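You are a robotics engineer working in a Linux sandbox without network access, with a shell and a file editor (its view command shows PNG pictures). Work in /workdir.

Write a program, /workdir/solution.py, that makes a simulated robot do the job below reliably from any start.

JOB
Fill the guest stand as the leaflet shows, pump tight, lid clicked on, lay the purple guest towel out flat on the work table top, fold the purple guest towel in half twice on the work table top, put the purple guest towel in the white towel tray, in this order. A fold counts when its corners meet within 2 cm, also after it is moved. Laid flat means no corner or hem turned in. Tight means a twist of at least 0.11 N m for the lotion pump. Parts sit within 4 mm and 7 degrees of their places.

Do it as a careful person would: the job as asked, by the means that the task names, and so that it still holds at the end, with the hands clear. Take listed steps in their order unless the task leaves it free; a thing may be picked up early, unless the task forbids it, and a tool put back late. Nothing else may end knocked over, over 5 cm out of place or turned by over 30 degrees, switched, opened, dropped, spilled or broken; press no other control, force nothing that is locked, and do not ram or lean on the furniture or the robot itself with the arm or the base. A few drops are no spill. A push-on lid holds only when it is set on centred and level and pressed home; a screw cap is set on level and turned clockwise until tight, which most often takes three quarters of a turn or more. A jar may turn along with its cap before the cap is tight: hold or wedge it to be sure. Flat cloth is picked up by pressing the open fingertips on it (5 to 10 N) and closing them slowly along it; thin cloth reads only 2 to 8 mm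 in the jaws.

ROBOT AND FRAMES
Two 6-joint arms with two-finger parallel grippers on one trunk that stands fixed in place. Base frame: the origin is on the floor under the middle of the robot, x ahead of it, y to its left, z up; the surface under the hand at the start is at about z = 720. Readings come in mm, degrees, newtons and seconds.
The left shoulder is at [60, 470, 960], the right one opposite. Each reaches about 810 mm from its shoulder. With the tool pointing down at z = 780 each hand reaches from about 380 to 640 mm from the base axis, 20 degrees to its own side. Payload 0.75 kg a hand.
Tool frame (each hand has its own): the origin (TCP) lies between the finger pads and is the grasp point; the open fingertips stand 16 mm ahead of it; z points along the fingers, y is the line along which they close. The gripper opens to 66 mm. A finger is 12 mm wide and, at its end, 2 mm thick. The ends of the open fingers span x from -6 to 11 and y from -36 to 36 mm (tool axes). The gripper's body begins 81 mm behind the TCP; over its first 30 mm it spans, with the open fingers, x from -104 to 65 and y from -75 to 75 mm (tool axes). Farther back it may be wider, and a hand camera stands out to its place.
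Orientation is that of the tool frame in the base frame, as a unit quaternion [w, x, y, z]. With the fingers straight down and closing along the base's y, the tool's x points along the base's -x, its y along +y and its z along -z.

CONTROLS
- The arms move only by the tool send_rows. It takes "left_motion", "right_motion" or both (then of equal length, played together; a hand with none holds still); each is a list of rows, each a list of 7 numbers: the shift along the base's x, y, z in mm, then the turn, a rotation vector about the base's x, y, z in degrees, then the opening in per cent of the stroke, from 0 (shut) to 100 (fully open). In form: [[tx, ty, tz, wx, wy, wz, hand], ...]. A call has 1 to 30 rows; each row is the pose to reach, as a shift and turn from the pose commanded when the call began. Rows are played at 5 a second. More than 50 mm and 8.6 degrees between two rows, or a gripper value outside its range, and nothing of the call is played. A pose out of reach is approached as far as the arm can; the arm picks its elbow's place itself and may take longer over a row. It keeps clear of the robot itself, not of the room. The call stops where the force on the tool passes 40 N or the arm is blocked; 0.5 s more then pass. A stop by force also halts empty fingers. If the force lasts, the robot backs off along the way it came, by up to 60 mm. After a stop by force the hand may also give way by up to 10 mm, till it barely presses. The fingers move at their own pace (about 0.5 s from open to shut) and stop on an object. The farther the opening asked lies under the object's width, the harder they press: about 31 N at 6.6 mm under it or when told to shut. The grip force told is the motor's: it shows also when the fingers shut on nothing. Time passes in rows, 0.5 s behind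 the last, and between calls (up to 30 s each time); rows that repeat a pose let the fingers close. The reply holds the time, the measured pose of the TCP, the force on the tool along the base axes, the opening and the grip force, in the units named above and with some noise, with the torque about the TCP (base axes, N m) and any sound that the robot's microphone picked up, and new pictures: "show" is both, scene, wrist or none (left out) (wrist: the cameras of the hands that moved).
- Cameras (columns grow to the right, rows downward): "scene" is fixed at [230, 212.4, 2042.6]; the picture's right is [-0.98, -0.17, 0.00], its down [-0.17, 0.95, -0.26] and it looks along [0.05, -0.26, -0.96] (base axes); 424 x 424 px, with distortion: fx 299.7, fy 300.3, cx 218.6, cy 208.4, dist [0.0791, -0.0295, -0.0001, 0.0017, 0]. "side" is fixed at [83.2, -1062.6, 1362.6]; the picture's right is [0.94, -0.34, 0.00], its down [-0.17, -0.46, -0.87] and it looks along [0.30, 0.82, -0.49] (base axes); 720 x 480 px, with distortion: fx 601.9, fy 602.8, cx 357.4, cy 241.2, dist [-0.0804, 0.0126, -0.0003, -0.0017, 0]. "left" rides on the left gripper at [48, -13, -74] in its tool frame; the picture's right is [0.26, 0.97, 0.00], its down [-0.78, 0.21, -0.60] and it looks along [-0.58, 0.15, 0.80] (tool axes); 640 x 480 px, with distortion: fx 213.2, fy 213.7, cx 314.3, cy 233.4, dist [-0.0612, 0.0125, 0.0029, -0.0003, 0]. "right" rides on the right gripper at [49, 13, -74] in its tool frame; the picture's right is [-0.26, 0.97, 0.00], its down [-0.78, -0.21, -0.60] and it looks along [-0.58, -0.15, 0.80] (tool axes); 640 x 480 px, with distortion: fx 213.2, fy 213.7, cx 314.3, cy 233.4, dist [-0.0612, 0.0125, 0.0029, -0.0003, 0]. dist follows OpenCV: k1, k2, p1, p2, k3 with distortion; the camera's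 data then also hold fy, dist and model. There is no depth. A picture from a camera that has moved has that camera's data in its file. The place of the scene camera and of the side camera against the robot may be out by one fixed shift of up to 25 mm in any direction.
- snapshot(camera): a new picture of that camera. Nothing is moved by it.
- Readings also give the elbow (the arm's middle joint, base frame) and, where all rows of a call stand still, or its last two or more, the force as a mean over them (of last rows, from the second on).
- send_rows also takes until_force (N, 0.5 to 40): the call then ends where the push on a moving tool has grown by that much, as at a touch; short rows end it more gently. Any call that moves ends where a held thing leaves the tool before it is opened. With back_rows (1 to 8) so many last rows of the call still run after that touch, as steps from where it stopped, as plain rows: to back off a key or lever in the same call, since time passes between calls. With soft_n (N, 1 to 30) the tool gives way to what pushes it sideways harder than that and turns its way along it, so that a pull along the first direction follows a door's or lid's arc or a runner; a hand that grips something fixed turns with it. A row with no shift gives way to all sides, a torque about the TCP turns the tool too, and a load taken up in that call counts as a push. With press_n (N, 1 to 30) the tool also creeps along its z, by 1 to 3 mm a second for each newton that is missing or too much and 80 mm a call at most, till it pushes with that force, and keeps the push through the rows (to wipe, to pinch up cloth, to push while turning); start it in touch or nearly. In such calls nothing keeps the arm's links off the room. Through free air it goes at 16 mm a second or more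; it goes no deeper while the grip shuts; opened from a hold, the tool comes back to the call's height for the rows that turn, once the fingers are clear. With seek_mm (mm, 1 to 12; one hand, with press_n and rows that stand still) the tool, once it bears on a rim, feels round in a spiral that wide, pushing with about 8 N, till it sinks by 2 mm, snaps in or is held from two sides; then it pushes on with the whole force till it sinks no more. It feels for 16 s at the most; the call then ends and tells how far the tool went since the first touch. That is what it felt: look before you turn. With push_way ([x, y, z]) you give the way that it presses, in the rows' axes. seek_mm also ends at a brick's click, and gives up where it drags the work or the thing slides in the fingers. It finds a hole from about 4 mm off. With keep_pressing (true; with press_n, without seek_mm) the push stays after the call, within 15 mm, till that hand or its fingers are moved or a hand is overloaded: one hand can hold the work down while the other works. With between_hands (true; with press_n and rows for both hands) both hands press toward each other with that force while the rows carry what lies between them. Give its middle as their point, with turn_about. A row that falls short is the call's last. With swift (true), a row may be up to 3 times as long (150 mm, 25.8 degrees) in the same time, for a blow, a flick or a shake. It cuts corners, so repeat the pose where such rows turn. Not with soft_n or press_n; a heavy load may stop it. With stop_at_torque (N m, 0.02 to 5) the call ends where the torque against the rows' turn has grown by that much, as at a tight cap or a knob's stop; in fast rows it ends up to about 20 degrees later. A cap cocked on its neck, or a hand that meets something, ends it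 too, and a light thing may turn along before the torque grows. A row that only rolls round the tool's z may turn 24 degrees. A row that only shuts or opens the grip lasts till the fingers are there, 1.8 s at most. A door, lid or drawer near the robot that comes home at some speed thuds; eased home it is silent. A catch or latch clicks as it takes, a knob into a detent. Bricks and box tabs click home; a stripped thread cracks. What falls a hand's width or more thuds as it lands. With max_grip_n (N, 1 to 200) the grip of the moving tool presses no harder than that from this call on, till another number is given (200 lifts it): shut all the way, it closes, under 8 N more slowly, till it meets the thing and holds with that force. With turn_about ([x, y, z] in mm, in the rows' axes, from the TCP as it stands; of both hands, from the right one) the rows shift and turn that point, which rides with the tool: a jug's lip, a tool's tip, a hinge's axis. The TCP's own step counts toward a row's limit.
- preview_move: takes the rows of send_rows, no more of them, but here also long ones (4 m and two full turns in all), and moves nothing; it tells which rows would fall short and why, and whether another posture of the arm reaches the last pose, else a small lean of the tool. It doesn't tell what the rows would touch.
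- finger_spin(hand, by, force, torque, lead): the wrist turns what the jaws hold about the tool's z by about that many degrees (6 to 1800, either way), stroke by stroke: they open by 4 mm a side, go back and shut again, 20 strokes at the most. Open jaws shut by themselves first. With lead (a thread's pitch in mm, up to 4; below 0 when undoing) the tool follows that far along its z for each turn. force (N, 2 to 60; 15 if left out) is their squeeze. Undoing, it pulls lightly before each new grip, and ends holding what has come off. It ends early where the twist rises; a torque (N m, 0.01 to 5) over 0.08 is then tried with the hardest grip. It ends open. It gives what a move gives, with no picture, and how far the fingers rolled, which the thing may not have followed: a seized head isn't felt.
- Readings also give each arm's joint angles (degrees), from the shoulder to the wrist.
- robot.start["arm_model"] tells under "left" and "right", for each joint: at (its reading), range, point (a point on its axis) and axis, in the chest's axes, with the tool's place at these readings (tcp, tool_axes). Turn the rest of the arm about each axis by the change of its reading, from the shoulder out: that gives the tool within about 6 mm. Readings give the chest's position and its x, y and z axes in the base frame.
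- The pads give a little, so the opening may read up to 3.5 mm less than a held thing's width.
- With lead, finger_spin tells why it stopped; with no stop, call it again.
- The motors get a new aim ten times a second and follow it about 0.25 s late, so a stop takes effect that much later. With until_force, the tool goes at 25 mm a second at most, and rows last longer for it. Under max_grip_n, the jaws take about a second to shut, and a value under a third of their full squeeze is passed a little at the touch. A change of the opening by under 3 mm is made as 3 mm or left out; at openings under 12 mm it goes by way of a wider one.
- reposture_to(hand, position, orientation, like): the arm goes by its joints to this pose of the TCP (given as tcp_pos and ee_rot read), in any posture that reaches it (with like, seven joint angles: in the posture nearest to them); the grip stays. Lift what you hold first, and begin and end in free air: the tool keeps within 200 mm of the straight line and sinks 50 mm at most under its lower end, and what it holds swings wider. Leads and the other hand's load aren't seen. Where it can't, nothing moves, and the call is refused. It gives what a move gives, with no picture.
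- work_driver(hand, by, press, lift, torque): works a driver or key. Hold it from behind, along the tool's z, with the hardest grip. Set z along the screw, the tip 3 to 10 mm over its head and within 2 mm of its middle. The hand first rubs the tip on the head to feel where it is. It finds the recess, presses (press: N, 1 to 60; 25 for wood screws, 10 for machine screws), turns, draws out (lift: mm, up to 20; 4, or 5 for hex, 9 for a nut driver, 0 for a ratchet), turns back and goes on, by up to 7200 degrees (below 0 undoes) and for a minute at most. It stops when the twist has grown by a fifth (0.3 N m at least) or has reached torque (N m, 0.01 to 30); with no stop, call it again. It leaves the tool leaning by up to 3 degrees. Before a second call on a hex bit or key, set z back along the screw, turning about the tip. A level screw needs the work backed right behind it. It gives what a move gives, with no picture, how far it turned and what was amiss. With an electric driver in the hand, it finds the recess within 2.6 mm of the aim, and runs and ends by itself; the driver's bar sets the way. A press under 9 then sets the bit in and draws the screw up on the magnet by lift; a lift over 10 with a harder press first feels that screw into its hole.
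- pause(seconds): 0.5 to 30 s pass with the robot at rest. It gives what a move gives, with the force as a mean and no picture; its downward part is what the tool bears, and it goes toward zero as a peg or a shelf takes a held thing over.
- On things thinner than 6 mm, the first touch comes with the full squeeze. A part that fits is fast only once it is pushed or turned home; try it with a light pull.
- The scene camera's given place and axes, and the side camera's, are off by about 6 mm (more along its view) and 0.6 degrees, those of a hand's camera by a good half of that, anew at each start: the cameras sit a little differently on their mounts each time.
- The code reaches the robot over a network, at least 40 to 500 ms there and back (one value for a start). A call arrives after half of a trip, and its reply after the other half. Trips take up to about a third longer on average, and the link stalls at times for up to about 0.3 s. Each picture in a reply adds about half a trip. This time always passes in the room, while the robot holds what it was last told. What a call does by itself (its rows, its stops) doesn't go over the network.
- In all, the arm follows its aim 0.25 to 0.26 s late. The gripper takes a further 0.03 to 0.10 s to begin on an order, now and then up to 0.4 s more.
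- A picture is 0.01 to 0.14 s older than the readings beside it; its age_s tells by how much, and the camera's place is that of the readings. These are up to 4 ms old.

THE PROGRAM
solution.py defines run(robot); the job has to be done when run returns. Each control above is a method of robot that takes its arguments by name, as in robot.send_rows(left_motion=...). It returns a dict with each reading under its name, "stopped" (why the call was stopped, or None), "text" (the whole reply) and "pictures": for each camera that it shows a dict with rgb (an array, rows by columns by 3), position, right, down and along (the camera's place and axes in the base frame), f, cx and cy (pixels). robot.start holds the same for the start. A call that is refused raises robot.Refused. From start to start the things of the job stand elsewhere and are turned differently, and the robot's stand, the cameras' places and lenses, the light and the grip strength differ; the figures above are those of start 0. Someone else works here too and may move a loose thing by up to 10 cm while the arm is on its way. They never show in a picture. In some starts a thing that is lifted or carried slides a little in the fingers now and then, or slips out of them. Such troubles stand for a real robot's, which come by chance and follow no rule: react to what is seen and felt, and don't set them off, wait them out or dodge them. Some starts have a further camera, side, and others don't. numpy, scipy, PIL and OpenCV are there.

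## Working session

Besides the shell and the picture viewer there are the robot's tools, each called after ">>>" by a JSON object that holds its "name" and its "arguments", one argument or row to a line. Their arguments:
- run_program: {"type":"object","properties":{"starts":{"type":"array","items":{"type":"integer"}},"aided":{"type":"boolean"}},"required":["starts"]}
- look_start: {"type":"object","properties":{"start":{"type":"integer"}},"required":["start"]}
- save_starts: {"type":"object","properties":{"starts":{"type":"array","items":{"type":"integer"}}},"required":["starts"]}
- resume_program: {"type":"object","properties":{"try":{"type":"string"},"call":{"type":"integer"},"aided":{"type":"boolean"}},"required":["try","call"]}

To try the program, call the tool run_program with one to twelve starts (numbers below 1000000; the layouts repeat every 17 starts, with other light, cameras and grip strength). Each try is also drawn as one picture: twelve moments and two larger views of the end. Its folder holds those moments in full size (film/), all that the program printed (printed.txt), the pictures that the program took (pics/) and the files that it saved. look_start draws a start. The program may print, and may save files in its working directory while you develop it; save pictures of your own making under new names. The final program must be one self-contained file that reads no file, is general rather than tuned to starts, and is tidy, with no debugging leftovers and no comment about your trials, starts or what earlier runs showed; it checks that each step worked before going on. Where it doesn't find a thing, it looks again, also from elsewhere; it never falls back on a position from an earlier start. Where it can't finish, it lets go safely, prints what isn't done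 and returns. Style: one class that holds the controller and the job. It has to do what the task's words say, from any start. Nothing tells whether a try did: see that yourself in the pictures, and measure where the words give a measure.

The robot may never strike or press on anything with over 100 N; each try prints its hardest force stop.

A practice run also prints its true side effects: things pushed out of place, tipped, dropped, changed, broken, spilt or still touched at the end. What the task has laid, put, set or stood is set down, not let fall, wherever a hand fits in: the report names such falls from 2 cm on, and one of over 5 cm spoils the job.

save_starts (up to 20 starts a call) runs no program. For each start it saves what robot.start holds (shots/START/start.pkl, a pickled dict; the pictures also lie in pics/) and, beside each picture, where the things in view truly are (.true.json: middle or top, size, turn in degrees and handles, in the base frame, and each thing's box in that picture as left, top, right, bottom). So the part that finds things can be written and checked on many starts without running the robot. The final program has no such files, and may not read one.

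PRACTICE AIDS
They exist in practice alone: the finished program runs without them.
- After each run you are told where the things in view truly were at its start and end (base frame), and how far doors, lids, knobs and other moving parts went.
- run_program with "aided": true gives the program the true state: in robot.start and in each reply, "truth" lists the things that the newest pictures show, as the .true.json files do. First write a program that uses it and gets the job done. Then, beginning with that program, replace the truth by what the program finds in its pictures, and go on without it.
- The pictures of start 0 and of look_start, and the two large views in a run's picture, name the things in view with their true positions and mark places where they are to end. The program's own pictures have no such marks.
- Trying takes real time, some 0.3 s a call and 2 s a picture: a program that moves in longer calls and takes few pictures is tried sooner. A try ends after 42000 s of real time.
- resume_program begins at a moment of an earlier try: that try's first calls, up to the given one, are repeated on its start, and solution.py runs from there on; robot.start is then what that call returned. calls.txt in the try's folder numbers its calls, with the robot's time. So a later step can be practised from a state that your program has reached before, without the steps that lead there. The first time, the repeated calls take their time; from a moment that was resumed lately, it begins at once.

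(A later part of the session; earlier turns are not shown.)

```bash
cd /workdir/dev; cat core.py arms.py
```

```text
from types import SimpleNamespace

import cv2
import numpy as np
from scipy.spatial.transform import Rotation


# ---------------------------------------------------------------- geometry

def unit(v):
    v = np.asarray(v, float)
    return v / np.maximum(np.linalg.norm(v, axis=-1, keepdims=True), 1e-9)


def turn(vector):
    """Rotation matrix of a rotation vector given in degrees."""
    return cv2.Rodrigues(np.radians(np.asarray(vector, float)))[0]


def turn_of(matrix):
    """Rotation vector, in degrees, of a rotation matrix."""
    return np.degrees(Rotation.from_matrix(matrix).as_rotvec())


def frame(position=(0, 0, 0), axes=None):
    pose = np.eye(4)
    pose[:3, 3] = position
    if axes is not None:
        pose[:3, :3] = axes
    return pose


def inverse(pose):
    return frame(-pose[:3, :3].T @ pose[:3, 3], pose[:3, :3].T)


def apply(pose, points):
    return np.asarray(points, float) @ pose[:3, :3].T + pose[:3, 3]


def nudged(pose, change):
    """The pose shifted by change[:3] and turned about its own origin by change[3:]."""
    return frame(pose[:3, 3] + change[:3], turn(change[3:6]) @ pose[:3, :3])


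def offset(pose, base):
    """The change for which nudged(base, change) is pose."""
    return np.r_[pose[:3, 3] - base[:3, 3], turn_of(pose[:3, :3] @ base[:3, :3].T)]


def wrap(angle, period=360.0):
    return (angle + period / 2) % period - period / 2


def ring(centre, radius, count=40):
    """A level circle as short chords, counterclockwise: an array of count x 2 x 3."""
    a = np.linspace(0, 2 * np.pi, count, endpoint=False)[:, None] + [0, 0.01]
    return np.asarray(centre, float) + radius * np.stack([np.cos(a), np.sin(a), 0 * a], -1)


def stroke(start, end, count):
    """A straight line as short chords, like ring."""
    s = ((np.arange(count) + 0.5) / count)[:, None] + [0, 0.002]
    return np.asarray(start, float) + s[..., None] * (np.asarray(end, float) - start)


# ---------------------------------------------------------------- cameras

def camera_pose(pic):
    axes = np.stack([pic['right'], pic['down'], pic['along']], 1)
    return frame(pic['position'], Rotation.from_matrix(axes).as_matrix())


def project(pic, cam, points):
    q = (np.asarray(points, float) - cam[:3, 3]) @ cam[:3, :3]
    depth = np.maximum(q[..., 2], 1e-3)
    x, y = np.clip(q[..., 0] / depth, -4, 4), np.clip(q[..., 1] / depth, -4, 4)
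    k1, k2, p1, p2, k3 = pic.get('dist', np.zeros(5))
    r2 = np.minimum(x * x + y * y, 4.0)
    g = 1 + r2 * (k1 + r2 * (k2 + r2 * k3))
    u = x * g + 2 * p1 * x * y + p2 * (r2 + 2 * x * x)
    v = y * g + p1 * (r2 + 2 * y * y) + 2 * p2 * x * y
    return np.stack([pic['cx'] + pic['f'] * u, pic['cy'] + pic.get('fy', pic['f']) * v], -1)


def rays(pic, cam, pixels):
    lens = np.array([[pic['f'], 0, pic['cx']], [0, pic.get('fy', pic['f']), pic['cy']], [0, 0, 1.0]])
    flat = cv2.undistortPointsIter(np.asarray(pixels, float).reshape(-1, 1, 2), lens,
                                   np.asarray(pic.get('dist', np.zeros(5)), float), None, None,
                                   (cv2.TERM_CRITERIA_COUNT, 12, 0)).reshape(-1, 2)
    return np.c_[flat, np.ones(len(flat))] @ cam[:3, :3].T


def on_level(pic, cam, pixels, z):
    d = rays(pic, cam, pixels)
    return cam[:3, 3] + d * ((z - cam[2, 3]) / np.minimum(d[:, 2], -1e-3))[:, None]


def sample(image, pixels, border=cv2.BORDER_REPLICATE):
    grid = np.asarray(pixels, np.float32)
    flat = grid.reshape(-1, 2)
    padded = np.zeros((-(-len(flat) // 512) * 512, 2), np.float32)
    padded[:len(flat)] = flat
    out = cv2.remap(image, padded.reshape(-1, 512, 2), None, cv2.INTER_LINEAR, borderMode=border)
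    return out.reshape((-1,) + image.shape[2:])[:len(flat)].reshape(grid.shape[:-1] + image.shape[2:])


def lab_image(rgb):
    return cv2.cvtColor(cv2.GaussianBlur(rgb.astype(np.float32) / 255, (0, 0), 0.6), cv2.COLOR_RGB2Lab)


# ---------------------------------------------------------------- fitting outlines to edges

def normals_of(chords):
    """Unit normals of projected chords; they point out of a ring that is seen from above."""
    along = unit(chords[:, 1] - chords[:, 0])
    return np.c_[-along[:, 1], along[:, 0]]


def edges_near(lab, chords, contrast, reach):
    """The three best edges across each chord: offsets along the normal, strengths, steps in lightness.

    contrast is, per chord, the expected change of (L, a, b) along the normal; zero takes any change."""
    normal = normals_of(chords)
    steps = np.arange(-reach - 1.5, reach + 1.51, 0.5)
    line = chords[:, None, 0] + steps[None, :, None] * normal[:, None]
    side = normal[:, None, ::-1] * [1, -1]
    profile = sum(sample(lab, line + k * side) for k in (-1, 0, 1)) / 3
    slope = (profile[:, 2:] - profile[:, :-2])
    free = ~contrast.any(axis=1)
    score = np.where(free[:, None], np.linalg.norm(slope, axis=2), (slope * contrast[:, None]).sum(2))
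    before, here, after = score[:, :-2], score[:, 1:-1], score[:, 2:]
    peaks = np.where((here >= before) & (here > after), here, 0)
    best = np.argsort(-peaks, axis=1)[:, :3]
    rows = np.arange(len(chords))[:, None]
    fine = 0.5 * (before - after)[rows, best] / np.minimum((before - 2 * here + after)[rows, best], -1e-6)
    return steps[2:-2][best] + 0.5 * np.clip(fine, -1, 1), peaks[rows, best], slope[:, 1:-1, 0][rows, best]


def fit_edges(lab, outline, usable, start, spread, reaches, weak=1.2):
    """Adjust the numbers x until the chords outline(x), in pixels, lie on the picture's edges.

    usable(x, chords) gives which chords can be seen and their contrasts; spread is how far x is
    expected to lie from start (deviations or a covariance). Returns x, its covariance, and per
    chord whether it was seen and how far from an edge it ended."""
    x = start = np.asarray(start, float)
    spread = np.asarray(spread, float)
    prior = np.zeros((len(x) + 1,) * 2)
    prior[:-1, :-1] = np.diag(spread ** -2.0) if spread.ndim == 1 else np.linalg.inv(spread)
    prior[-1, -1] = 0.25 ** -2
    bloom, h, w = 0.0, lab.shape[0], lab.shape[1]
    for reach in reaches:
        chords = outline(x)
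        seen, contrast = usable(x, chords)
        seen = seen & (np.abs(chords[:, 0] - [w / 2, h / 2]) < [w / 2 - 4, h / 2 - 4]).all(1)
        miss = np.full(len(chords), np.inf)
        if seen.sum() < 5:
            return x, np.linalg.inv(prior)[:-1, :-1], seen, miss
        chords = chords[seen]
        normal = normals_of(chords)
        found, strength, step = edges_near(lab, chords, contrast[seen], reach)
        worth = np.clip((strength - weak) / (3 * weak), 0, 1) * np.sqrt(strength.clip(0) / strength[:, :1].clip(1e-6))
        glare = -np.tanh(step / 6)
        slopes = np.stack([((outline(x + 0.05 * e)[seen, 0] - chords[:, 0]) * normal).sum(1) / 0.05
                           for e in np.eye(len(x))], 1)
        rows, change = np.arange(len(chords)), np.r_[np.zeros(len(x)), bloom]
        for scale in np.geomspace(max(reach * 0.5, 0.7), max(reach * 0.16, 0.45), 6):
            error = found - (slopes @ change[:-1])[:, None] - glare * change[-1]
            weights = worth / (1 + (error / scale) ** 2) ** 2
            pick = weights.argmax(1)
            weight = weights[rows, pick] / (1.6 * scale) ** 2
            jac = np.c_[slopes, glare[rows, pick]]
            info = jac.T @ (jac * weight[:, None]) + prior
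            change = np.linalg.solve(info, jac.T @ (weight * found[rows, pick]) - prior @ np.r_[x - start, 0])
        x, bloom = x + change[:-1], change[-1]
        miss[seen] = np.where(worth[rows, pick] > 0, np.abs(error[rows, pick]), np.inf)
    return x, np.linalg.inv(info)[:-1, :-1], seen, miss


# ---------------------------------------------------------------- the fingers as the hand's camera sees them

# Points of one finger as (tool x, distance out from its gripping face, tool z).
FINGER_EDGES = [((15.7, 17.5, -21.0), (8.9, 2.8, 13.0), 30), ((7.4, 0.1, 14.8), (0.1, 0, 14.5), 8),
                ((-1.8, 0.2, 12.4), (-21.4, 5.6, -41.1), 30)]
FINGER_HULLS = [
    [(8.5, 0, 14.8), (8.5, 2, 14.8), (-1, 0, 14.6), (-26.5, 7, -55), (-22, 9, -62), (19.6, 26, -41), (19, 6, -41)],
    [(x, y, z) for y in (6, 28) for x, z in ((19, -41), (25, -48), (27, -54), (25, -59), (19, -68), (-15, -68))]]


def on_finger(points, side, opening):
    return (np.asarray(points, float) + [0, opening / 2, 0]) * [1, side, 1]


def finger_edges(opening):
    return np.concatenate([stroke(*on_finger([a, b][::-side], side, opening), count)
                           for side in (-1, 1) for a, b, count in FINGER_EDGES])


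def finger_mask(pic, mount, opening, margin=4):
    """Where the fingers hide the room, for a camera at mount in the tool frame."""
    mask = np.zeros(pic['rgb'].shape[:2], np.uint8)
    blend = np.linspace(0, 1, 7)[:, None, None, None]
    for side in (-1, 1):
        for hull in FINGER_HULLS:
            corners = on_finger(hull, side, opening)
            pixels = project(pic, mount, blend * corners[:, None] + (1 - blend) * corners[None]).reshape(-1, 2)
            cv2.fillConvexPoly(mask, cv2.convexHull(np.round(pixels).astype(np.int32)), 1)
    return cv2.dilate(mask, np.ones((2 * margin + 1,) * 2, np.uint8))


# ---------------------------------------------------------------- the arms

HANDS = ('left', 'right')
TABLE = 720.0
STROKE = 66.0
TIP = np.array([3.7, 0.0, 14.7])                          # middle of the fingertips in the tool frame
PAD = np.array([2.0, 0.0, 14.7])                          # where a round thing's axis passes between them
PEDESTAL = (170.0, 835.0)                                 # front and top of the robot's own stand
JOINTS = [0, 1, 3, 4, 5, 6]

# A moving joint trails its command by: an offset, sag per load, friction, and friction per load (degrees).
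TRAIL = np.array([[0, 0, 0.2, 0], [0, 1.35, 0.3, 0.5], [0, 0.7, 0.43, 0], [0, 0, 0.1, 0], [0, 0, 0.2, 0], [0, 0, 0.18, 0]])
TRAIL_SPREAD = np.array([[0.3, 0, 0.07, 0], [0.7, 0.3, 0.15, 0.2], [0.5, 0.4, 0.1, 0.1], [0.3, 0, 0.05, 0],
                         [0.4, 0, 0.07, 0], [0.3, 0, 0.07, 0]])


def arm_of(start, hand):
    model = start['arm_model'][hand]
    chest = frame(start['chest position'], np.array(start['chest axes']).T)
    tool = frame(model['tcp'], Rotation.from_matrix(np.array(model['tool_axes']).T).as_matrix())
    return {'axes': unit(np.array(model['axis'])[JOINTS]) @ chest[:3, :3].T,
            'points': apply(chest, np.array(model['point'])[JOINTS]), 'tool': chest @ tool,
            'at': np.array(model['at'])[JOINTS], 'range': np.array(model['range'])[JOINTS]}


def arm_pose(arm, q):
    """The tool's pose at the joint angles q, and its change per degree of each joint."""
    pose, axes, points = np.eye(4), [], []
    for axis, point, angle in zip(arm['axes'], arm['points'], q - arm['at']):
        axes.append(pose[:3, :3] @ axis)
        points.append(apply(pose, point))
        spin = turn(axis * angle)
        pose = pose @ frame(point - spin @ point, spin)
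    pose = pose @ arm['tool']
    return pose, np.r_[np.radians(np.cross(axes, pose[:3, 3] - np.array(points))).T, np.transpose(axes)]


def trail_terms(arm, q, way):
    """Per joint, what the numbers of TRAIL are multiplied with at q, when it moves this way (-1 to 1)."""
    pose, slopes = arm_pose(arm, q)
    load = (slopes[2] + np.radians(np.cross(slopes[3:].T, -100 * pose[:3, 2]))[:, 2]) / np.radians(400)
    return np.c_[np.ones(6), load, way, way * np.abs(load)]


def arm_joints(arm, goal, q, rounds=12):
    """Joint angles near q that bring the tool to goal, and the room they leave to their limits."""
    scale = np.array([1, 1, 1, 4, 4, 4.0])
    for _ in range(rounds):
        pose, slopes = arm_pose(arm, q)
        error, slopes = offset(goal, pose) * scale, slopes * scale[:, None]
        if np.abs(error).max() < 0.02:
            return q, np.min([q - arm['range'][:, 0], arm['range'][:, 1] - q])
        step = np.linalg.solve(slopes.T @ slopes + 0.01 * np.eye(6), slopes.T @ error)
        q = q + step * min(1.0, 30 / np.abs(step).max())
    return q, -np.abs(error).max()


def tool_axes(heading=0.0, lean=0.0, sideways=0.0):
    """Fingers down with the camera looking toward heading, then leant that way and to the left of it."""
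    return turn([0, 0, heading]) @ turn([0, -lean, 0]) @ turn([sideways, 0, 0]) @ np.diag([-1.0, 1, -1])


def heading_of(pose):
    return np.degrees(np.arctan2(-pose[0, 1], pose[1, 1]))


def tool_at(point, axes, held=TIP):
    """The tool pose that brings held, a point in the tool frame, to point."""
    return frame(np.asarray(point, float) - axes @ held, axes)


def lifted(pose, height):
    return frame(pose[:3, 3] + [0, 0, height], pose[:3, :3])


def along_path(poses, knots, times):
    """Poses at the given times on the polyline through poses, which are passed at the times knots."""
    out = []
    for t in times:
        k = min(np.searchsorted(knots, t, 'right') - 1, len(poses) - 2)
        out.append(nudged(poses[k], offset(poses[k + 1], poses[k]) * (t - knots[k]) / (knots[k + 1] - knots[k])))
    return out
```

```bash
cd /workdir/dev; cat shapes.py things.py
```

```text
# ---------------------------------------------------------------- colours

def tint_of(rgb, table):
    """Per pixel: redness, blueness and lightness as logarithms, each against the table's colour."""
    logs = np.log((cv2.GaussianBlur(rgb.astype(np.float32), (0, 0), 0.8) + 8) / (np.float32(table) + 8))
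    return np.dstack([logs[..., 0] - logs[..., 1], logs[..., 2] - logs[..., 1], logs.mean(2)])


def table_colour(pic, cam, hidden):
    """The colour of the bare table in a picture, or None if little of it shows."""
    x, y = np.meshgrid(np.arange(260, 780, 8.0), np.arange(-560, 420, 8.0))
    pixels = project(pic, cam, np.stack([x, y, TABLE + 0 * x], -1)).reshape(-1, 2)
    colours = sample(pic['rgb'], pixels)[sample(1 - hidden, pixels, cv2.BORDER_CONSTANT) > 0].astype(float)
    red, green, blue = colours.T
    colours = colours[(red > 1.05 * green) & (green > 1.12 * blue) & (green > 70) & (red < 1.5 * green)]
    return np.median(colours, axis=0) if len(colours) > 40 else None


# ---------------------------------------------------------------- the stand and the trays

STAND_TOP, WELL_DEPTH, TRAY_FLOOR = 24.0, 14.0, 5.0
WELLS = {'dish': (-33.7, 42.0, 22.3), 'flask': (30.5, 70.1, 21.6), 'mug': (28.5, -3.0, 26.0), 'pot': (-32.0, -52.0, 23.6)}
PLACES = {'mug': ('mug', 0), 'flask': ('flask', 0), 'pump': ('flask', 33), 'pot': ('pot', 0), 'dish': ('dish', 0),
          'lid': ('pot', 32), 'soap': ('dish', 19)}       # the well, and how far over its floor the thing's foot belongs
SOCKET = np.array([36.1, -74.0, 50.0])
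BOARDS = {'stand': (66.0, 105.0, STAND_TOP), 'blue tray': (87.5, 112.5, 11.0), 'white tray': (117.5, 112.5, 30.0)}


def board_pose(place):
    return frame([place[0], place[1], TABLE], turn([0, 0, place[2]]))


def board_outline(name, eye, empty=()):
    """Chords of a board's edges that show from eye, in its own frame, and their contrasts."""
    a, b, z = BOARDS[name]
    corners = np.array([(a, -b, z), (a, b, z), (-a, b, z), (-a, -b, z)])
    parts = []
    for start, end in zip(corners, np.roll(corners, -1, 0)):
        way = unit(end - start)
        facing = (eye - start) @ np.cross(way, [0, 0, 1])
        if name == 'stand':
            if facing < 0 or facing > 25:
                parts.append((stroke(start, end, 32), (1 if facing < 0 else -1, 0, 0)))
        elif name == 'blue tray':
            parts.append((stroke(start + 14 * way, end - 14 * way, 32), (0, 0.3, 1)))
        elif facing < 0:
            parts.append((stroke(start + 14 * way, end - 14 * way, 32), (-0.3, 0, 1)))
        else:
            parts.append((stroke(start + 14 * way, end - 14 * way, 32) - [0, 0, z - 1], (-0.3, 0, 1)))
    if name == 'stand':
        parts += [(ring((x, y, z), r, 32), (1, 0, 0)) for well, (x, y, r) in WELLS.items() if well in empty]
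        parts += [(ring(SOCKET, 6.7, 16), (1, 0, 0))] * ('socket' in empty)
    return np.concatenate([c for c, _ in parts]), np.concatenate([np.tile(k, (len(c), 1)) for c, k in parts]).astype(float)


def board_likeness(name, tint):
    red, blue, light = np.moveaxis(tint, -1, 0)
    if name == 'stand':
        return (light < -0.4) & (red > -0.12) & (blue < 0.55)
    if name == 'blue tray':
        return (red < -0.35) & (blue > 0.5)
    return (light > -0.15) & (blue > 0.22) & (red < -0.06) & (red > -0.4) & (blue < 0.75)


def board_guesses(name, view, count=3):
    """The likeliest places of a board in a view, from its colour."""
    a, b, z = BOARDS[name]
    cell = 5.0
    x, y = np.meshgrid(np.arange(100, 850, cell), np.arange(-700, 600, cell), indexing='ij')
    pixels = project(view.pic, view.cam, np.stack([x, y, TABLE + z + 0 * x], -1))
    votes = np.where(board_likeness(name, view.tint), 1, -0.6).astype(np.float32) * (1 - view.hidden)
    votes = sample(votes, pixels, cv2.BORDER_CONSTANT)
    u, v = np.meshgrid(*[np.arange(-40, 41) * cell] * 2, indexing='ij')
    found = []
    for yaw in range(-45, 45, 6) if name == 'white tray' else range(-24, 25, 6):
        c, s = np.cos(np.radians(yaw)), np.sin(np.radians(yaw))
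        out = np.maximum(np.abs(c * u + s * v) - a, np.abs(c * v - s * u) - b)
        kernel = np.where(out < 0, 1.0, np.where(out < 25, -1.0, 0)).astype(np.float32)
        score = cv2.filter2D(votes, -1, kernel, borderType=cv2.BORDER_CONSTANT)
        best = np.unravel_index(score.argmax(), score.shape)
        found.append((score[best], x[best], y[best], yaw))
    return [np.array(f[1:], float) for f in sorted(found, reverse=True)[:count]]


# ---------------------------------------------------------------- the round things

DARKER, LIGHTER, ANY = (-1, 0, 0), (1, 0, 0), (0, 0, 0)

# grip: (width, height of the fingertips); solids: (radius, foot, top); rings: (radius, height, side that shows, change of Lab outward);
# skin: change of Lab across the silhouette; tint: redness, blueness and their spreads, found at spots: (radius, height).
THINGS = {
    'mug': SimpleNamespace(
        grip=(51.0, 52.0), solids=[(25.5, 0, 75)], skin=(0, 0.9, -0.4), tint=(-0.78, 0.28, 0.2, 0.2), spots=[(24, 75), (18, 75)],
        rings=[(25.9, 75, 'all', (-0.6, 0.8, 0)), (22.6, 75, 'all', LIGHTER), (25.5, 0, 'near', (0, 0.9, -0.4))]),
    'flask': SimpleNamespace(
        grip=(42.0, 36.0), solids=[(21, 0, 56.3), (9.5, 64, 76)], skin=(0, -0.7, 0.7), tint=(0.09, 0.64, 0.14, 0.24), spots=[(17, 60), (12, 64), (7, 76)],
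        rings=[(4.75, 76, 'all', LIGHTER), (9.5, 76, 'all', ANY), (21, 56.3, 'far', ANY), (21, 56.3, 'near', DARKER),
               (20.8, 0, 'near', (0, -0.7, 0.7))]),
    'pot': SimpleNamespace(
        grip=(46.0, 21.0), solids=[(23, 0, 40)], skin=DARKER, tint=(-0.22, 0.39, 0.15, 0.16), spots=[(22, 40), (7, 34)],
        rings=[(23, 40, 'all', DARKER), (19.9, 40, 'all', LIGHTER), (23, 0, 'near', DARKER)]),
    'dish': SimpleNamespace(
        grip=(58.0, 15.0), solids=[(29, 14, 28), (21.7, 0, 14)], skin=DARKER, tint=(-0.16, 0.33, 0.14, 0.16), spots=[(27, 28), (18, 22), (8, 22)],
        rings=[(29, 28, 'far', DARKER), (25.5, 28, 'all', LIGHTER), (28.7, 14, 'near', DARKER)]),
    'soap': SimpleNamespace(
        grip=(43.0, 10.0), solids=[(21.5, 2, 20)], skin=(-0.5, -0.85, 0), tint=(0.08, 0.37, 0.22, 0.16), spots=[(17, 22), (8, 22)],
        rings=[(21.5, 20, 'far', (-0.5, -0.85, 0)), (21.5, 2, 'near', (-0.5, -0.85, 0))]),
    'lid': SimpleNamespace(
        grip=(13.0, 13.5), solids=[(26, 0, 12), (6.5, 12, 24)], skin=(-0.7, 0, -0.7), tint=(-0.04, 0.04, 0.14, 0.16), spots=[(22, 12), (14, 12)],
        rings=[(26, 12, 'far', (-0.7, 0, -0.7)), (26, 0, 'near', (-0.7, 0, -0.7)), (6.5, 24, 'near', DARKER)]),
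    'pump': SimpleNamespace(
        grip=(26.6, 38.0), solids=[(13.3, 33, 47.5), (8.5, 55, 65)], skin=(0, 0, -1), tint=(0.07, -0.36, 0.18, 0.32), spots=[(5, 65), (11, 47.5)],
        rings=[(13.3, 47.5, 'far', (0, 0, -1)), (12.6, 33, 'near', (0, 0, -1)), (8.5, 65, 'all', ANY)]),
}
TUBE = SimpleNamespace(solids=[(2.7, 0, 12)], skin=DARKER, rings=[(2.7, 0, 'near', DARKER)] * 2)
PUMP_FOOT = 2.0      # the tip of the pump's tube stands this far over the tray's floor
PUMP_LOOSE = 39.0    # and this far over the flask's foot before it is screwed down
TWIST = 0.16         # N m at which the pump is taken to be tight
COLLAR, NOZZLE = 49.0, (25.0, 60.0)
FIXTURES = {'socket': [(9.5, 24, 50)], 'holder': [(9, 0, 45)], 'brush': [(7, 0, 125), (14, 125, 155)]}
BULK = {name: (max(s[0] for s in thing.solids), max(s[2] for s in thing.solids)) for name, thing in THINGS.items()}
BULK.update(pump=(14, 65), brush=(10, 155))


def blocked(points, eye, cylinders):
    """Which points are hidden from eye by upright cylinders (x, y, radius, foot, top)."""
    way, hidden = eye - points, np.zeros(len(points), bool)
    rise = np.where(np.abs(way[:, 2]) < 1e-6, 1e-6, way[:, 2])
    for x, y, radius, foot, top in cylinders:
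        low, high = np.sort([(foot + 0.5 - points[:, 2]) / rise, (top - 0.5 - points[:, 2]) / rise], axis=0).clip(0, 1)
        out = points[:, :2] - [x, y]
        nearest = np.clip(-(out * way[:, :2]).sum(1) / (way[:, :2] ** 2).sum(1).clip(1e-6), low, high)
        hidden |= (high > low) & (np.linalg.norm(out + nearest[:, None] * way[:, :2], axis=1) < radius - 0.5)
    return hidden


def round_outline(thing, eye):
    """Chords of a round thing's edges that show from eye, in its own frame, and their contrasts."""
    parts = []
    for radius, height, side, contrast in thing.rings:
        chords = ring((0, 0, height), radius, int(12 + 1.5 * radius))
        near = ((eye - chords[:, 0])[:, :2] * chords[:, 0, :2]).sum(1) > 0
        parts.append((chords[{'all': near | ~near, 'near': near, 'far': ~near}[side]], contrast))
    distance, bearing = np.hypot(*eye[:2]), np.arctan2(eye[1], eye[0])
    for radius, foot, top in thing.solids:
        if distance > radius + 3:
            for sign, ends in ((-1, (top, foot)), (1, (foot, top))):
                a = bearing + sign * np.arccos(radius / distance)
                line = [np.array([radius * np.cos(a), radius * np.sin(a), z]) for z in ends]
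                parts.append((stroke(*line, int(2 + (top - foot) * distance / np.linalg.norm(eye) / 3)), thing.skin))
    chords = np.concatenate([c for c, _ in parts])
    contrast = np.concatenate([np.tile(k, (len(c), 1)) for c, k in parts]).astype(float)
    shown = ~blocked(chords[:, 0], eye, [(0, 0, *solid) for solid in thing.solids])
    return chords[shown], contrast[shown]


def tint_likeness(view, tint):
    return np.exp(-0.5 * (((view.tint[..., :2] - np.float32(tint[:2])) / np.float32(tint[2:])) ** 2).sum(2))


def tint_share(thing, view, pose, others=()):
    """How well the tint at the spots of a thing at pose agrees with its own."""
    spots = apply(pose, np.concatenate([ring((0, 0, z), r, 12)[:, 0] for r, z in thing.spots]))
    pixels = project(view.pic, view.cam, spots)
    shown = (sample(1 - view.covered, pixels, cv2.BORDER_CONSTANT) > 0) & ~blocked(spots, view.cam[:3, 3], others)
    return sample(tint_likeness(view, thing.tint), pixels)[shown].sum() / max(shown.sum(), 6)


def round_guesses(thing, view, feet, count=3):
    """Of the places feet, those where the picture looks most like the thing: (score, place) each."""
    clear = (1 - view.hidden).astype(np.float32)

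    def mean_at(image, places, points):
        pixels = project(view.pic, view.cam, places[:, None] + points)
        weight = sample(clear, pixels, cv2.BORDER_CONSTANT)
        return sample(image, pixels), weight / np.maximum(weight.sum(1, keepdims=True), 0.6 * len(points))

    spots = np.concatenate([ring((0, 0, z), r, 8)[:, 0] for r, z in thing.spots])
    colour = np.prod(mean_at(tint_likeness(view, thing.tint), feet, spots), axis=0).sum(1)
    feet, colour = feet[colour > 0.25], colour[colour > 0.25]
    if not len(feet):
        return []
    radius, height, _, contrast = max(thing.rings, key=lambda r: r[:2])
    contrast = contrast if any(contrast) else thing.skin
    image = view.lab @ np.float32(contrast)
    inner, weight = mean_at(image, feet, ring((0, 0, height), radius - 1.7, 20)[:, 0])
    outer, _ = mean_at(image, feet, ring((0, 0, height), radius + 2.3, 20)[:, 0])
    score, found = colour * (np.tanh((outer - inner) / 10) * weight).sum(1), []
    while len(found) < count and score.max() > 0.08:
        found.append((score.max(), feet[score.argmax()]))
        score = np.where(np.linalg.norm(feet - found[-1][1], axis=1) < 8, 0, score)
    return found


def fit_round(thing, view, pose, spread, others=(), reaches=(9, 6, 4, 2.5), hidden=None):
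    """Fit a round thing near pose; spread is the covariance of its shift and turn, or their deviations.

    Gives the pose, its covariance, and the share of its visible outline that lies on edges."""
    eye, hidden = view.cam[:3, 3], view.hidden if hidden is None else hidden
    chords, contrast = round_outline(thing, apply(inverse(pose), eye))
    free = ~blocked(apply(pose, chords[:, 0]), eye, others)
    x, cov, seen, miss = fit_edges(view.lab, lambda x: project(view.pic, view.cam, apply(nudged(pose, x), chords)),
                                   lambda x, c: (free & (sample(hidden, c[:, 0]) == 0), contrast),
                                   np.zeros(6), spread, reaches)
    return nudged(pose, x), cov, (miss < 1.0).sum() / max(seen.sum(), 0.5 * len(chords))


# ---------------------------------------------------------------- room for the hand

def hand_boxes(hand, opening):
    """Boxes, as lowest and highest corners in the tool frame, that hold the fingers, the body and the cameras."""
    side = 1 if hand == 'right' else -1
    boxes = [((-32, -76, -112), (32, 76, -68)), ((-106, -25, -140), (0, 25, -79)), ((-40, -40, -220), (40, 40, -112)),
             ((20, 13 * side - 27, -125), (70, 13 * side + 27, -58))]
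    for back, front, inner, outer, low, high in ((-6, 11, 0, 4.5, 8, 16), (-9, 12, 0, 8.5, 0, 8), (-14, 16, 1.5, 17, -20, 0),
                                                 (-23, 22, 3.5, 27, -45, -20), (-27, 27, 6, 29, -70, -45)):
        boxes += [((back, opening / 2 + inner, low), (front, opening / 2 + outer, high)),
                  ((back, -opening / 2 - outer, low), (front, -opening / 2 - inner, high))]
    return np.array(boxes, float)


def surface_of(cylinders):
    """Points on upright cylinders (x, y, radius, foot, top)."""
    rings = [ring((x, y, z), radius, 16)[:, 0] for x, y, radius, foot, top in cylinders
             for z in np.linspace(foot, top, int(2 + (top - foot) / 12))]
    return np.concatenate(rings + [ring((x, y, top), radius / 2, 6)[:, 0] for x, y, radius, _, top in cylinders])


def room_between(boxes, pose, points):
    """The least distance from the points, and from the table, to boxes that are given in the frame pose."""
    local = apply(inverse(pose), points)[:, None]
    beyond = np.maximum(boxes[:, 0] - local, local - boxes[:, 1])
    distance = np.linalg.norm(beyond.clip(0), axis=2) + beyond.max(2).clip(None, 0)
    lowest = (boxes[:4] * pose[2, :3]).min(1).sum(1).min() + pose[2, 3]
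    return min(distance.min(), lowest - TABLE)
```

```bash
cd /workdir/dev; cat job_base.py
```

```text
# ---------------------------------------------------------------- the job

class Trouble(Exception):
    """A step that could not be done."""


class Slipped(Trouble):
    """The load is no longer in the fingers."""


class Job:
    """Drives both arms, keeps an estimate of where they and the things are, and does the job.

    The estimate is a Kalman filter. Per arm it holds six joint offsets, a shift and a small error
    that changes with posture; per board (the stand and the trays) its place and turn on the table."""

    DRIFT = np.array([1.0, 1.0, 1.0, 0.25, 0.25, 0.25])

    def __init__(self, robot):
        self.robot, self.reply = robot, robot.start
        self.arm = {hand: arm_of(robot.start, hand) for hand in HANDS}
        self.q = {hand: self.arm[hand]['at'] for hand in HANDS}
        self.opening = {hand: STROKE for hand in HANDS}
        self.part = {'left': np.arange(15), 'right': 15 + np.arange(15)}
        self.part.update({name: 30 + 3 * k + np.arange(3) for k, name in enumerate(BOARDS)})
        self.state, self.cov = np.zeros(39), np.eye(39)
        self.known, self.empty = set(), {'dish', 'flask', 'mug', 'socket'}
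        self.table = {hand: np.array([200.0, 160, 100]) for hand in HANDS}
        self.trail = {hand: TRAIL.copy() for hand in HANDS}
        self.trail_cov = {hand: TRAIL_SPREAD[:, None] ** 2 * np.eye(4) for hand in HANDS}
        self.aim, self.goal, self.stands, self.load, self.in_hand = {}, {}, {}, None, None
        self.mount, self.fresh, self.heard = {}, dict(robot.start['pictures']), ''
        for hand in HANDS:
            self.first_guess(hand)
            self.take(robot.start, hand)
            self.lose_aim(hand)
            self.fit_mount(hand, robot.start['pictures'][hand])

    # ------------------------------------------------------------ where the hands are

    def first_guess(self, hand):
        """The joints may be off by degrees, but over the table the tool's place is off by millimetres only."""
        arm = self.arm[hand]
        q, _ = arm_joints(arm, frame([440, 250 if hand == 'left' else -300, 820], tool_axes()), arm['at'], 30)
        mix = np.eye(15)
        mix[6:9, :6] = -arm_pose(arm, q)[1][:3]
        spread = np.r_[[1.8] * 6, [3.5] * 3, self.DRIFT]
        self.cov[np.ix_(self.part[hand], self.part[hand])] = mix @ np.diag(spread ** 2) @ mix.T

    def reading(self, hand):
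        w, x, y, z = self.reply[hand + '_ee_rot']
        return frame(self.reply[hand + '_tcp_pos'], Rotation.from_quat([x, y, z, w]).as_matrix())

    def take(self, reply, hand):
        self.reply = reply
        q, _ = arm_joints(self.arm[hand], self.reading(hand), np.array(reply[hand + '_joint angles'])[JOINTS])
        kept, drift = np.exp(-np.linalg.norm(q - self.q[hand]) / 60), self.part[hand][9:]
        self.state[drift] *= kept
        self.cov[drift] *= kept
        self.cov[:, drift] *= kept
        self.cov[drift, drift] += (1 - kept ** 2) * self.DRIFT ** 2
        self.trail_cov[hand][:, 0, 0] += 0.002 * (kept < 0.999) + 0.25 * (1 - kept) ** 2
        self.q[hand] = q

    def error_rows(self, hand, q):
        """The rows that give, from the state, how far the tool lies from its reading at q."""
        rows = np.zeros((6, len(self.state)))
        rows[:, self.part[hand]] = np.c_[arm_pose(self.arm[hand], q)[1], np.eye(6, 3), np.eye(6)]
        return rows

    def pose(self, hand):
        """Where the tool truly is."""
        return nudged(arm_pose(self.arm[hand], self.q[hand])[0], self.error_rows(hand, self.q[hand]) @ self.state)

    def joints_for(self, hand, goal, q=None):
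        """The readings at which the tool truly is at goal, and the room they leave to their limits."""
        q = self.q[hand] if q is None else q
        for _ in range(2):
            error = self.error_rows(hand, q) @ self.state
            q, room = arm_joints(self.arm[hand], nudged(goal, -error), q)
        return q, room

    def gap(self, hand):
        return self.reply[hand + '_opening']

    def push(self, hand):
        """How hard the hand presses down, in newtons."""
        return self.reply.get(hand + '_mean force', self.reply[hand + '_force'])[2]

    # ------------------------------------------------------------ moving

    def call(self, control, **arguments):
        reply = getattr(self.robot, control)(**arguments)
        self.fresh = dict(reply.get('pictures') or {})
        self.heard += ''.join(line for line in reply['text'].splitlines() if line.startswith('heard'))
        for hand in HANDS:
            self.take(reply, hand)
        return reply

    def glide(self, paths, openings=None, speed=150.0, show=False, touch=False, pressed=False, **options):
        """Move hands through lists of true poses, together; returns why the robot stopped, or None.

        While a joint moves it is commanded ahead by as much as it trails, which is learnt on the way.
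        With touch the path may end inside something, which the soft arm then presses on; pressed paths
        go on from where the last one ended and are commanded as they are."""
        paths = {hand: [self.goal[hand] if pressed else self.pose(hand)] + list(np.reshape(path, (-1, 4, 4)))
                 for hand, path in paths.items()}
        legs = np.array([[offset(b, a) for a, b in zip(path, path[1:])] for path in paths.values()])
        legs = np.maximum(np.linalg.norm(legs[..., :3], axis=2) / speed, np.linalg.norm(legs[..., 3:], axis=2) / 27)
        knots = np.r_[0, np.cumsum(legs.max(0) + 1e-3)]
        count = int(np.ceil(5 * knots[-1] + min(2.0, 10 * knots[-1])))
        pace = np.minimum(np.minimum(np.arange(count) + 1, count - np.arange(count)), 3.0)
        times = knots[-1] * np.cumsum(pace) / pace.sum()
        commands, ends, sizes = {}, {}, dict(self.opening)
        for hand, path in paths.items():
            q, way, aims = self.q[hand], np.zeros(6), [self.aim[hand]]
            for pose in along_path(path, knots, times):
                before, q = q, self.joints_for(hand, pose, q)[0]
                way = np.clip(way + (q - before) / 0.08, -1, 1) * (not pressed)
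                aims.append(self.aim_for(hand, q, way))
            ends[hand], self.goal[hand] = (aims[-1], way, self.aim_for(hand, q, 0 * way)), path[-1]
            commands[hand] = [arm_pose(self.arm[hand], aim)[0] for aim in aims + [ends[hand][2]]]
        self.opening.update(openings or {})
        for rows in np.array_split(np.arange(1, count + 2), count // 28 + 1):
            motions = {}
            for hand in paths:
                size = np.interp(rows, [0, count], [sizes[hand], self.opening[hand]]) * 100 / STROKE
                motions[hand + '_motion'] = self.rows_for([commands[hand][k] for k in np.r_[rows[0] - 1, rows]], size)
            reply = self.call('send_rows', show='wrist' if show and rows[-1] > count else 'none', **motions, **options)
            if reply['stopped']:
                self.lose_aim(*paths)
                return reply['stopped']
        for hand, (aim, way, self.aim[hand]) in ends.items():
            if not touch:
                self.learn_trail(hand, aim, way)
        return None

    def aim_for(self, hand, q, way):
        """The command under which the joints come to q, moving this way."""
        return q + (trail_terms(self.arm[hand], q, way) * self.trail[hand]).sum(1)

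    def learn_trail(self, hand, aim, way):
        terms, cov = trail_terms(self.arm[hand], self.q[hand], way), self.trail_cov[hand]
        for j in np.flatnonzero(np.abs(way) > 0.99):
            gain = cov[j] @ terms[j] / (terms[j] @ cov[j] @ terms[j] + 0.14 ** 2)
            self.trail[hand][j] += gain * np.clip(aim[j] - self.q[hand][j] - terms[j] @ self.trail[hand][j], -1.5, 1.5)
            cov[j] -= np.outer(gain, terms[j] @ cov[j])

    def lose_aim(self, *hands):
        """The robot has chosen the command itself; take it to lie where the arm rests."""
        for hand in hands:
            self.aim[hand], self.goal[hand] = self.aim_for(hand, self.q[hand], np.zeros(6)), self.pose(hand)
            self.trail_cov[hand][:, 0, 0] += TRAIL_SPREAD[:, 0] ** 2

    @staticmethod
    def rows_for(poses, sizes):
        """Rows that lead from the first pose through the others, within the limits on a row's length and turn."""
        rows, last = [], poses[0]
        for pose, size in zip(poses[1:], sizes):
            step = offset(pose, last)
            last = nudged(last, step / max(1.0, np.linalg.norm(step[:3]) / 49, np.linalg.norm(step[3:]) / 8.4))
            rows.append([*offset(last, poses[0]).tolist(), float(size)])
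        return rows

    def move(self, hand, path, opening=None, **options):
        return self.glide({hand: path}, None if opening is None else {hand: opening}, **options)

    def settle(self, hand, goal, within=0.6, tries=4):
        """Correct the hand until it is at goal."""
        for _ in range(tries):
            error = offset(goal, self.pose(hand))
            if np.linalg.norm(error * [1, 1, 0.5, 1, 1, 0.5]) < within:
                break
            self.move(hand, goal, speed=40)

    def grip(self, openings, rows=3, **options):
        """Change the hands' openings over so many rows, with the arms still."""
        motions = {hand + '_motion': [[0.0] * 6 + [float(s) * 100 / STROKE]
                                      for s in np.r_[np.linspace(self.opening[hand], size, rows + 1)[1:], size]]
                   for hand, size in openings.items()}
        self.opening.update(openings)
        return self.call('send_rows', **motions, **options)

    # ------------------------------------------------------------ looking

    def fit_mount(self, hand, pic):
        """Find the camera's true place on the hand from the edges of the fingers."""
        given, edges = inverse(self.reading(hand)) @ camera_pose(pic), finger_edges(self.gap(hand))
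        dark = np.ones(len(edges), bool), np.tile([-1.0, 0, 0], (len(edges), 1))
        change = fit_edges(lab_image(pic['rgb']), lambda x: project(pic, nudged(given, x), edges), lambda x, c: dark,
                           np.zeros(6), [2.5] * 3 + [0.3] * 3, [24, 14, 8, 4, 2])[0]
        self.mount[hand] = nudged(given, change)

    def look(self, hand):
        """A view from the hand's camera, with the estimate brought up to date from the boards in it."""
        pic = self.fresh.pop(hand, None) or self.robot.snapshot(camera=hand)['pictures'][hand]
        view = SimpleNamespace(pic=pic, lab=lab_image(pic['rgb']), cam=self.pose(hand) @ self.mount[hand],
                               hidden=finger_mask(pic, self.mount[hand], self.gap(hand)), hand=hand, fitted={})
        colour = table_colour(pic, view.cam, view.hidden)
        if colour is not None:
            self.table[hand] = colour
        view.tint = tint_of(pic['rgb'], self.table[hand])
        view.covered = view.hidden | self.load_mask(view)
        for name in sorted(self.known):
            self.sight(view, name)
        return view

    def board(self, name):
        return board_pose(self.state[self.part[name]])

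    def fit_board(self, view, name, state, cov):
        """Fit a board's outline in a view; gives the new state and covariance, and the share of edges found."""
        rows = np.r_[self.error_rows(view.hand, self.q[view.hand]), np.eye(len(state))[self.part[name]]]
        start, spread = rows @ state, rows @ cov @ rows.T
        read = arm_pose(self.arm[view.hand], self.q[view.hand])[0]

        def camera(x):
            return inverse(board_pose(x[6:])) @ nudged(read, x[:6]) @ self.mount[view.hand]

        chords, contrast = board_outline(name, camera(start)[:3, 3], self.empty)
        pixels = project(view.pic, camera(start), chords[:, 0])
        free = ~blocked(apply(board_pose(start[6:]), chords[:, 0]), view.cam[:3, 3], self.cylinders()) & \
            (np.linalg.norm(chords[:, 0] - camera(start)[:3, 3], axis=1) < 480)
        shown = free & (sample(1 - view.covered, pixels, cv2.BORDER_CONSTANT) > 0)
        if shown.sum() < 30:
            return state, cov, None
        doubt = np.sqrt(sum((project(view.pic, camera(start + 0.1 * e), chords[shown, 0]) - pixels[shown]) ** 2
                            for e in np.linalg.cholesky(spread).T).sum(1)) / 0.1
        reaches = [r for r in (30, 20, 12, 8) if r < 4 * np.median(doubt)] + [5, 3]
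        x, left, seen, miss = fit_edges(view.lab, lambda x: project(view.pic, camera(x), chords),
                                        lambda x, c: (free & (sample(view.covered, c[:, 0]) == 0), contrast),
                                        start, spread, reaches)
        if seen.sum() < 30:
            return state, cov, None
        gain = cov @ rows.T @ np.linalg.inv(spread)
        return state + gain @ (x - start), cov - gain @ (spread - left) @ gain.T, (miss[seen] < 1.0).mean()

    def adopt(self, view, state, cov):
        self.state, self.cov = state, (cov + cov.T) / 2
        view.cam = self.pose(view.hand) @ self.mount[view.hand]

    def sight(self, view, name):
        state, cov, share = self.fit_board(view, name, self.state, self.cov)
        view.fitted[name] = share
        if share is not None and share > 0.5:
            self.adopt(view, state, cov)

    def find_board(self, view, name):
        """Search a view for a board, wherever it stands; tells whether it was found."""
        part, fits = self.part[name], []
        for guess in board_guesses(name, view):
            state, cov = self.state.copy(), self.cov.copy()
            state[part], cov[part], cov[:, part] = guess, 0, 0
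            cov[part, part] = np.array([20.0, 20.0, 6.0]) ** 2
            fits.append(self.fit_board(view, name, state, cov))
        state, cov, share = max(fits, key=lambda fit: fit[2] or 0)
        view.fitted[name] = share
        if (share or 0) < 0.6:
            return False
        self.adopt(view, state, cov)
        self.known.add(name)
        return True
```

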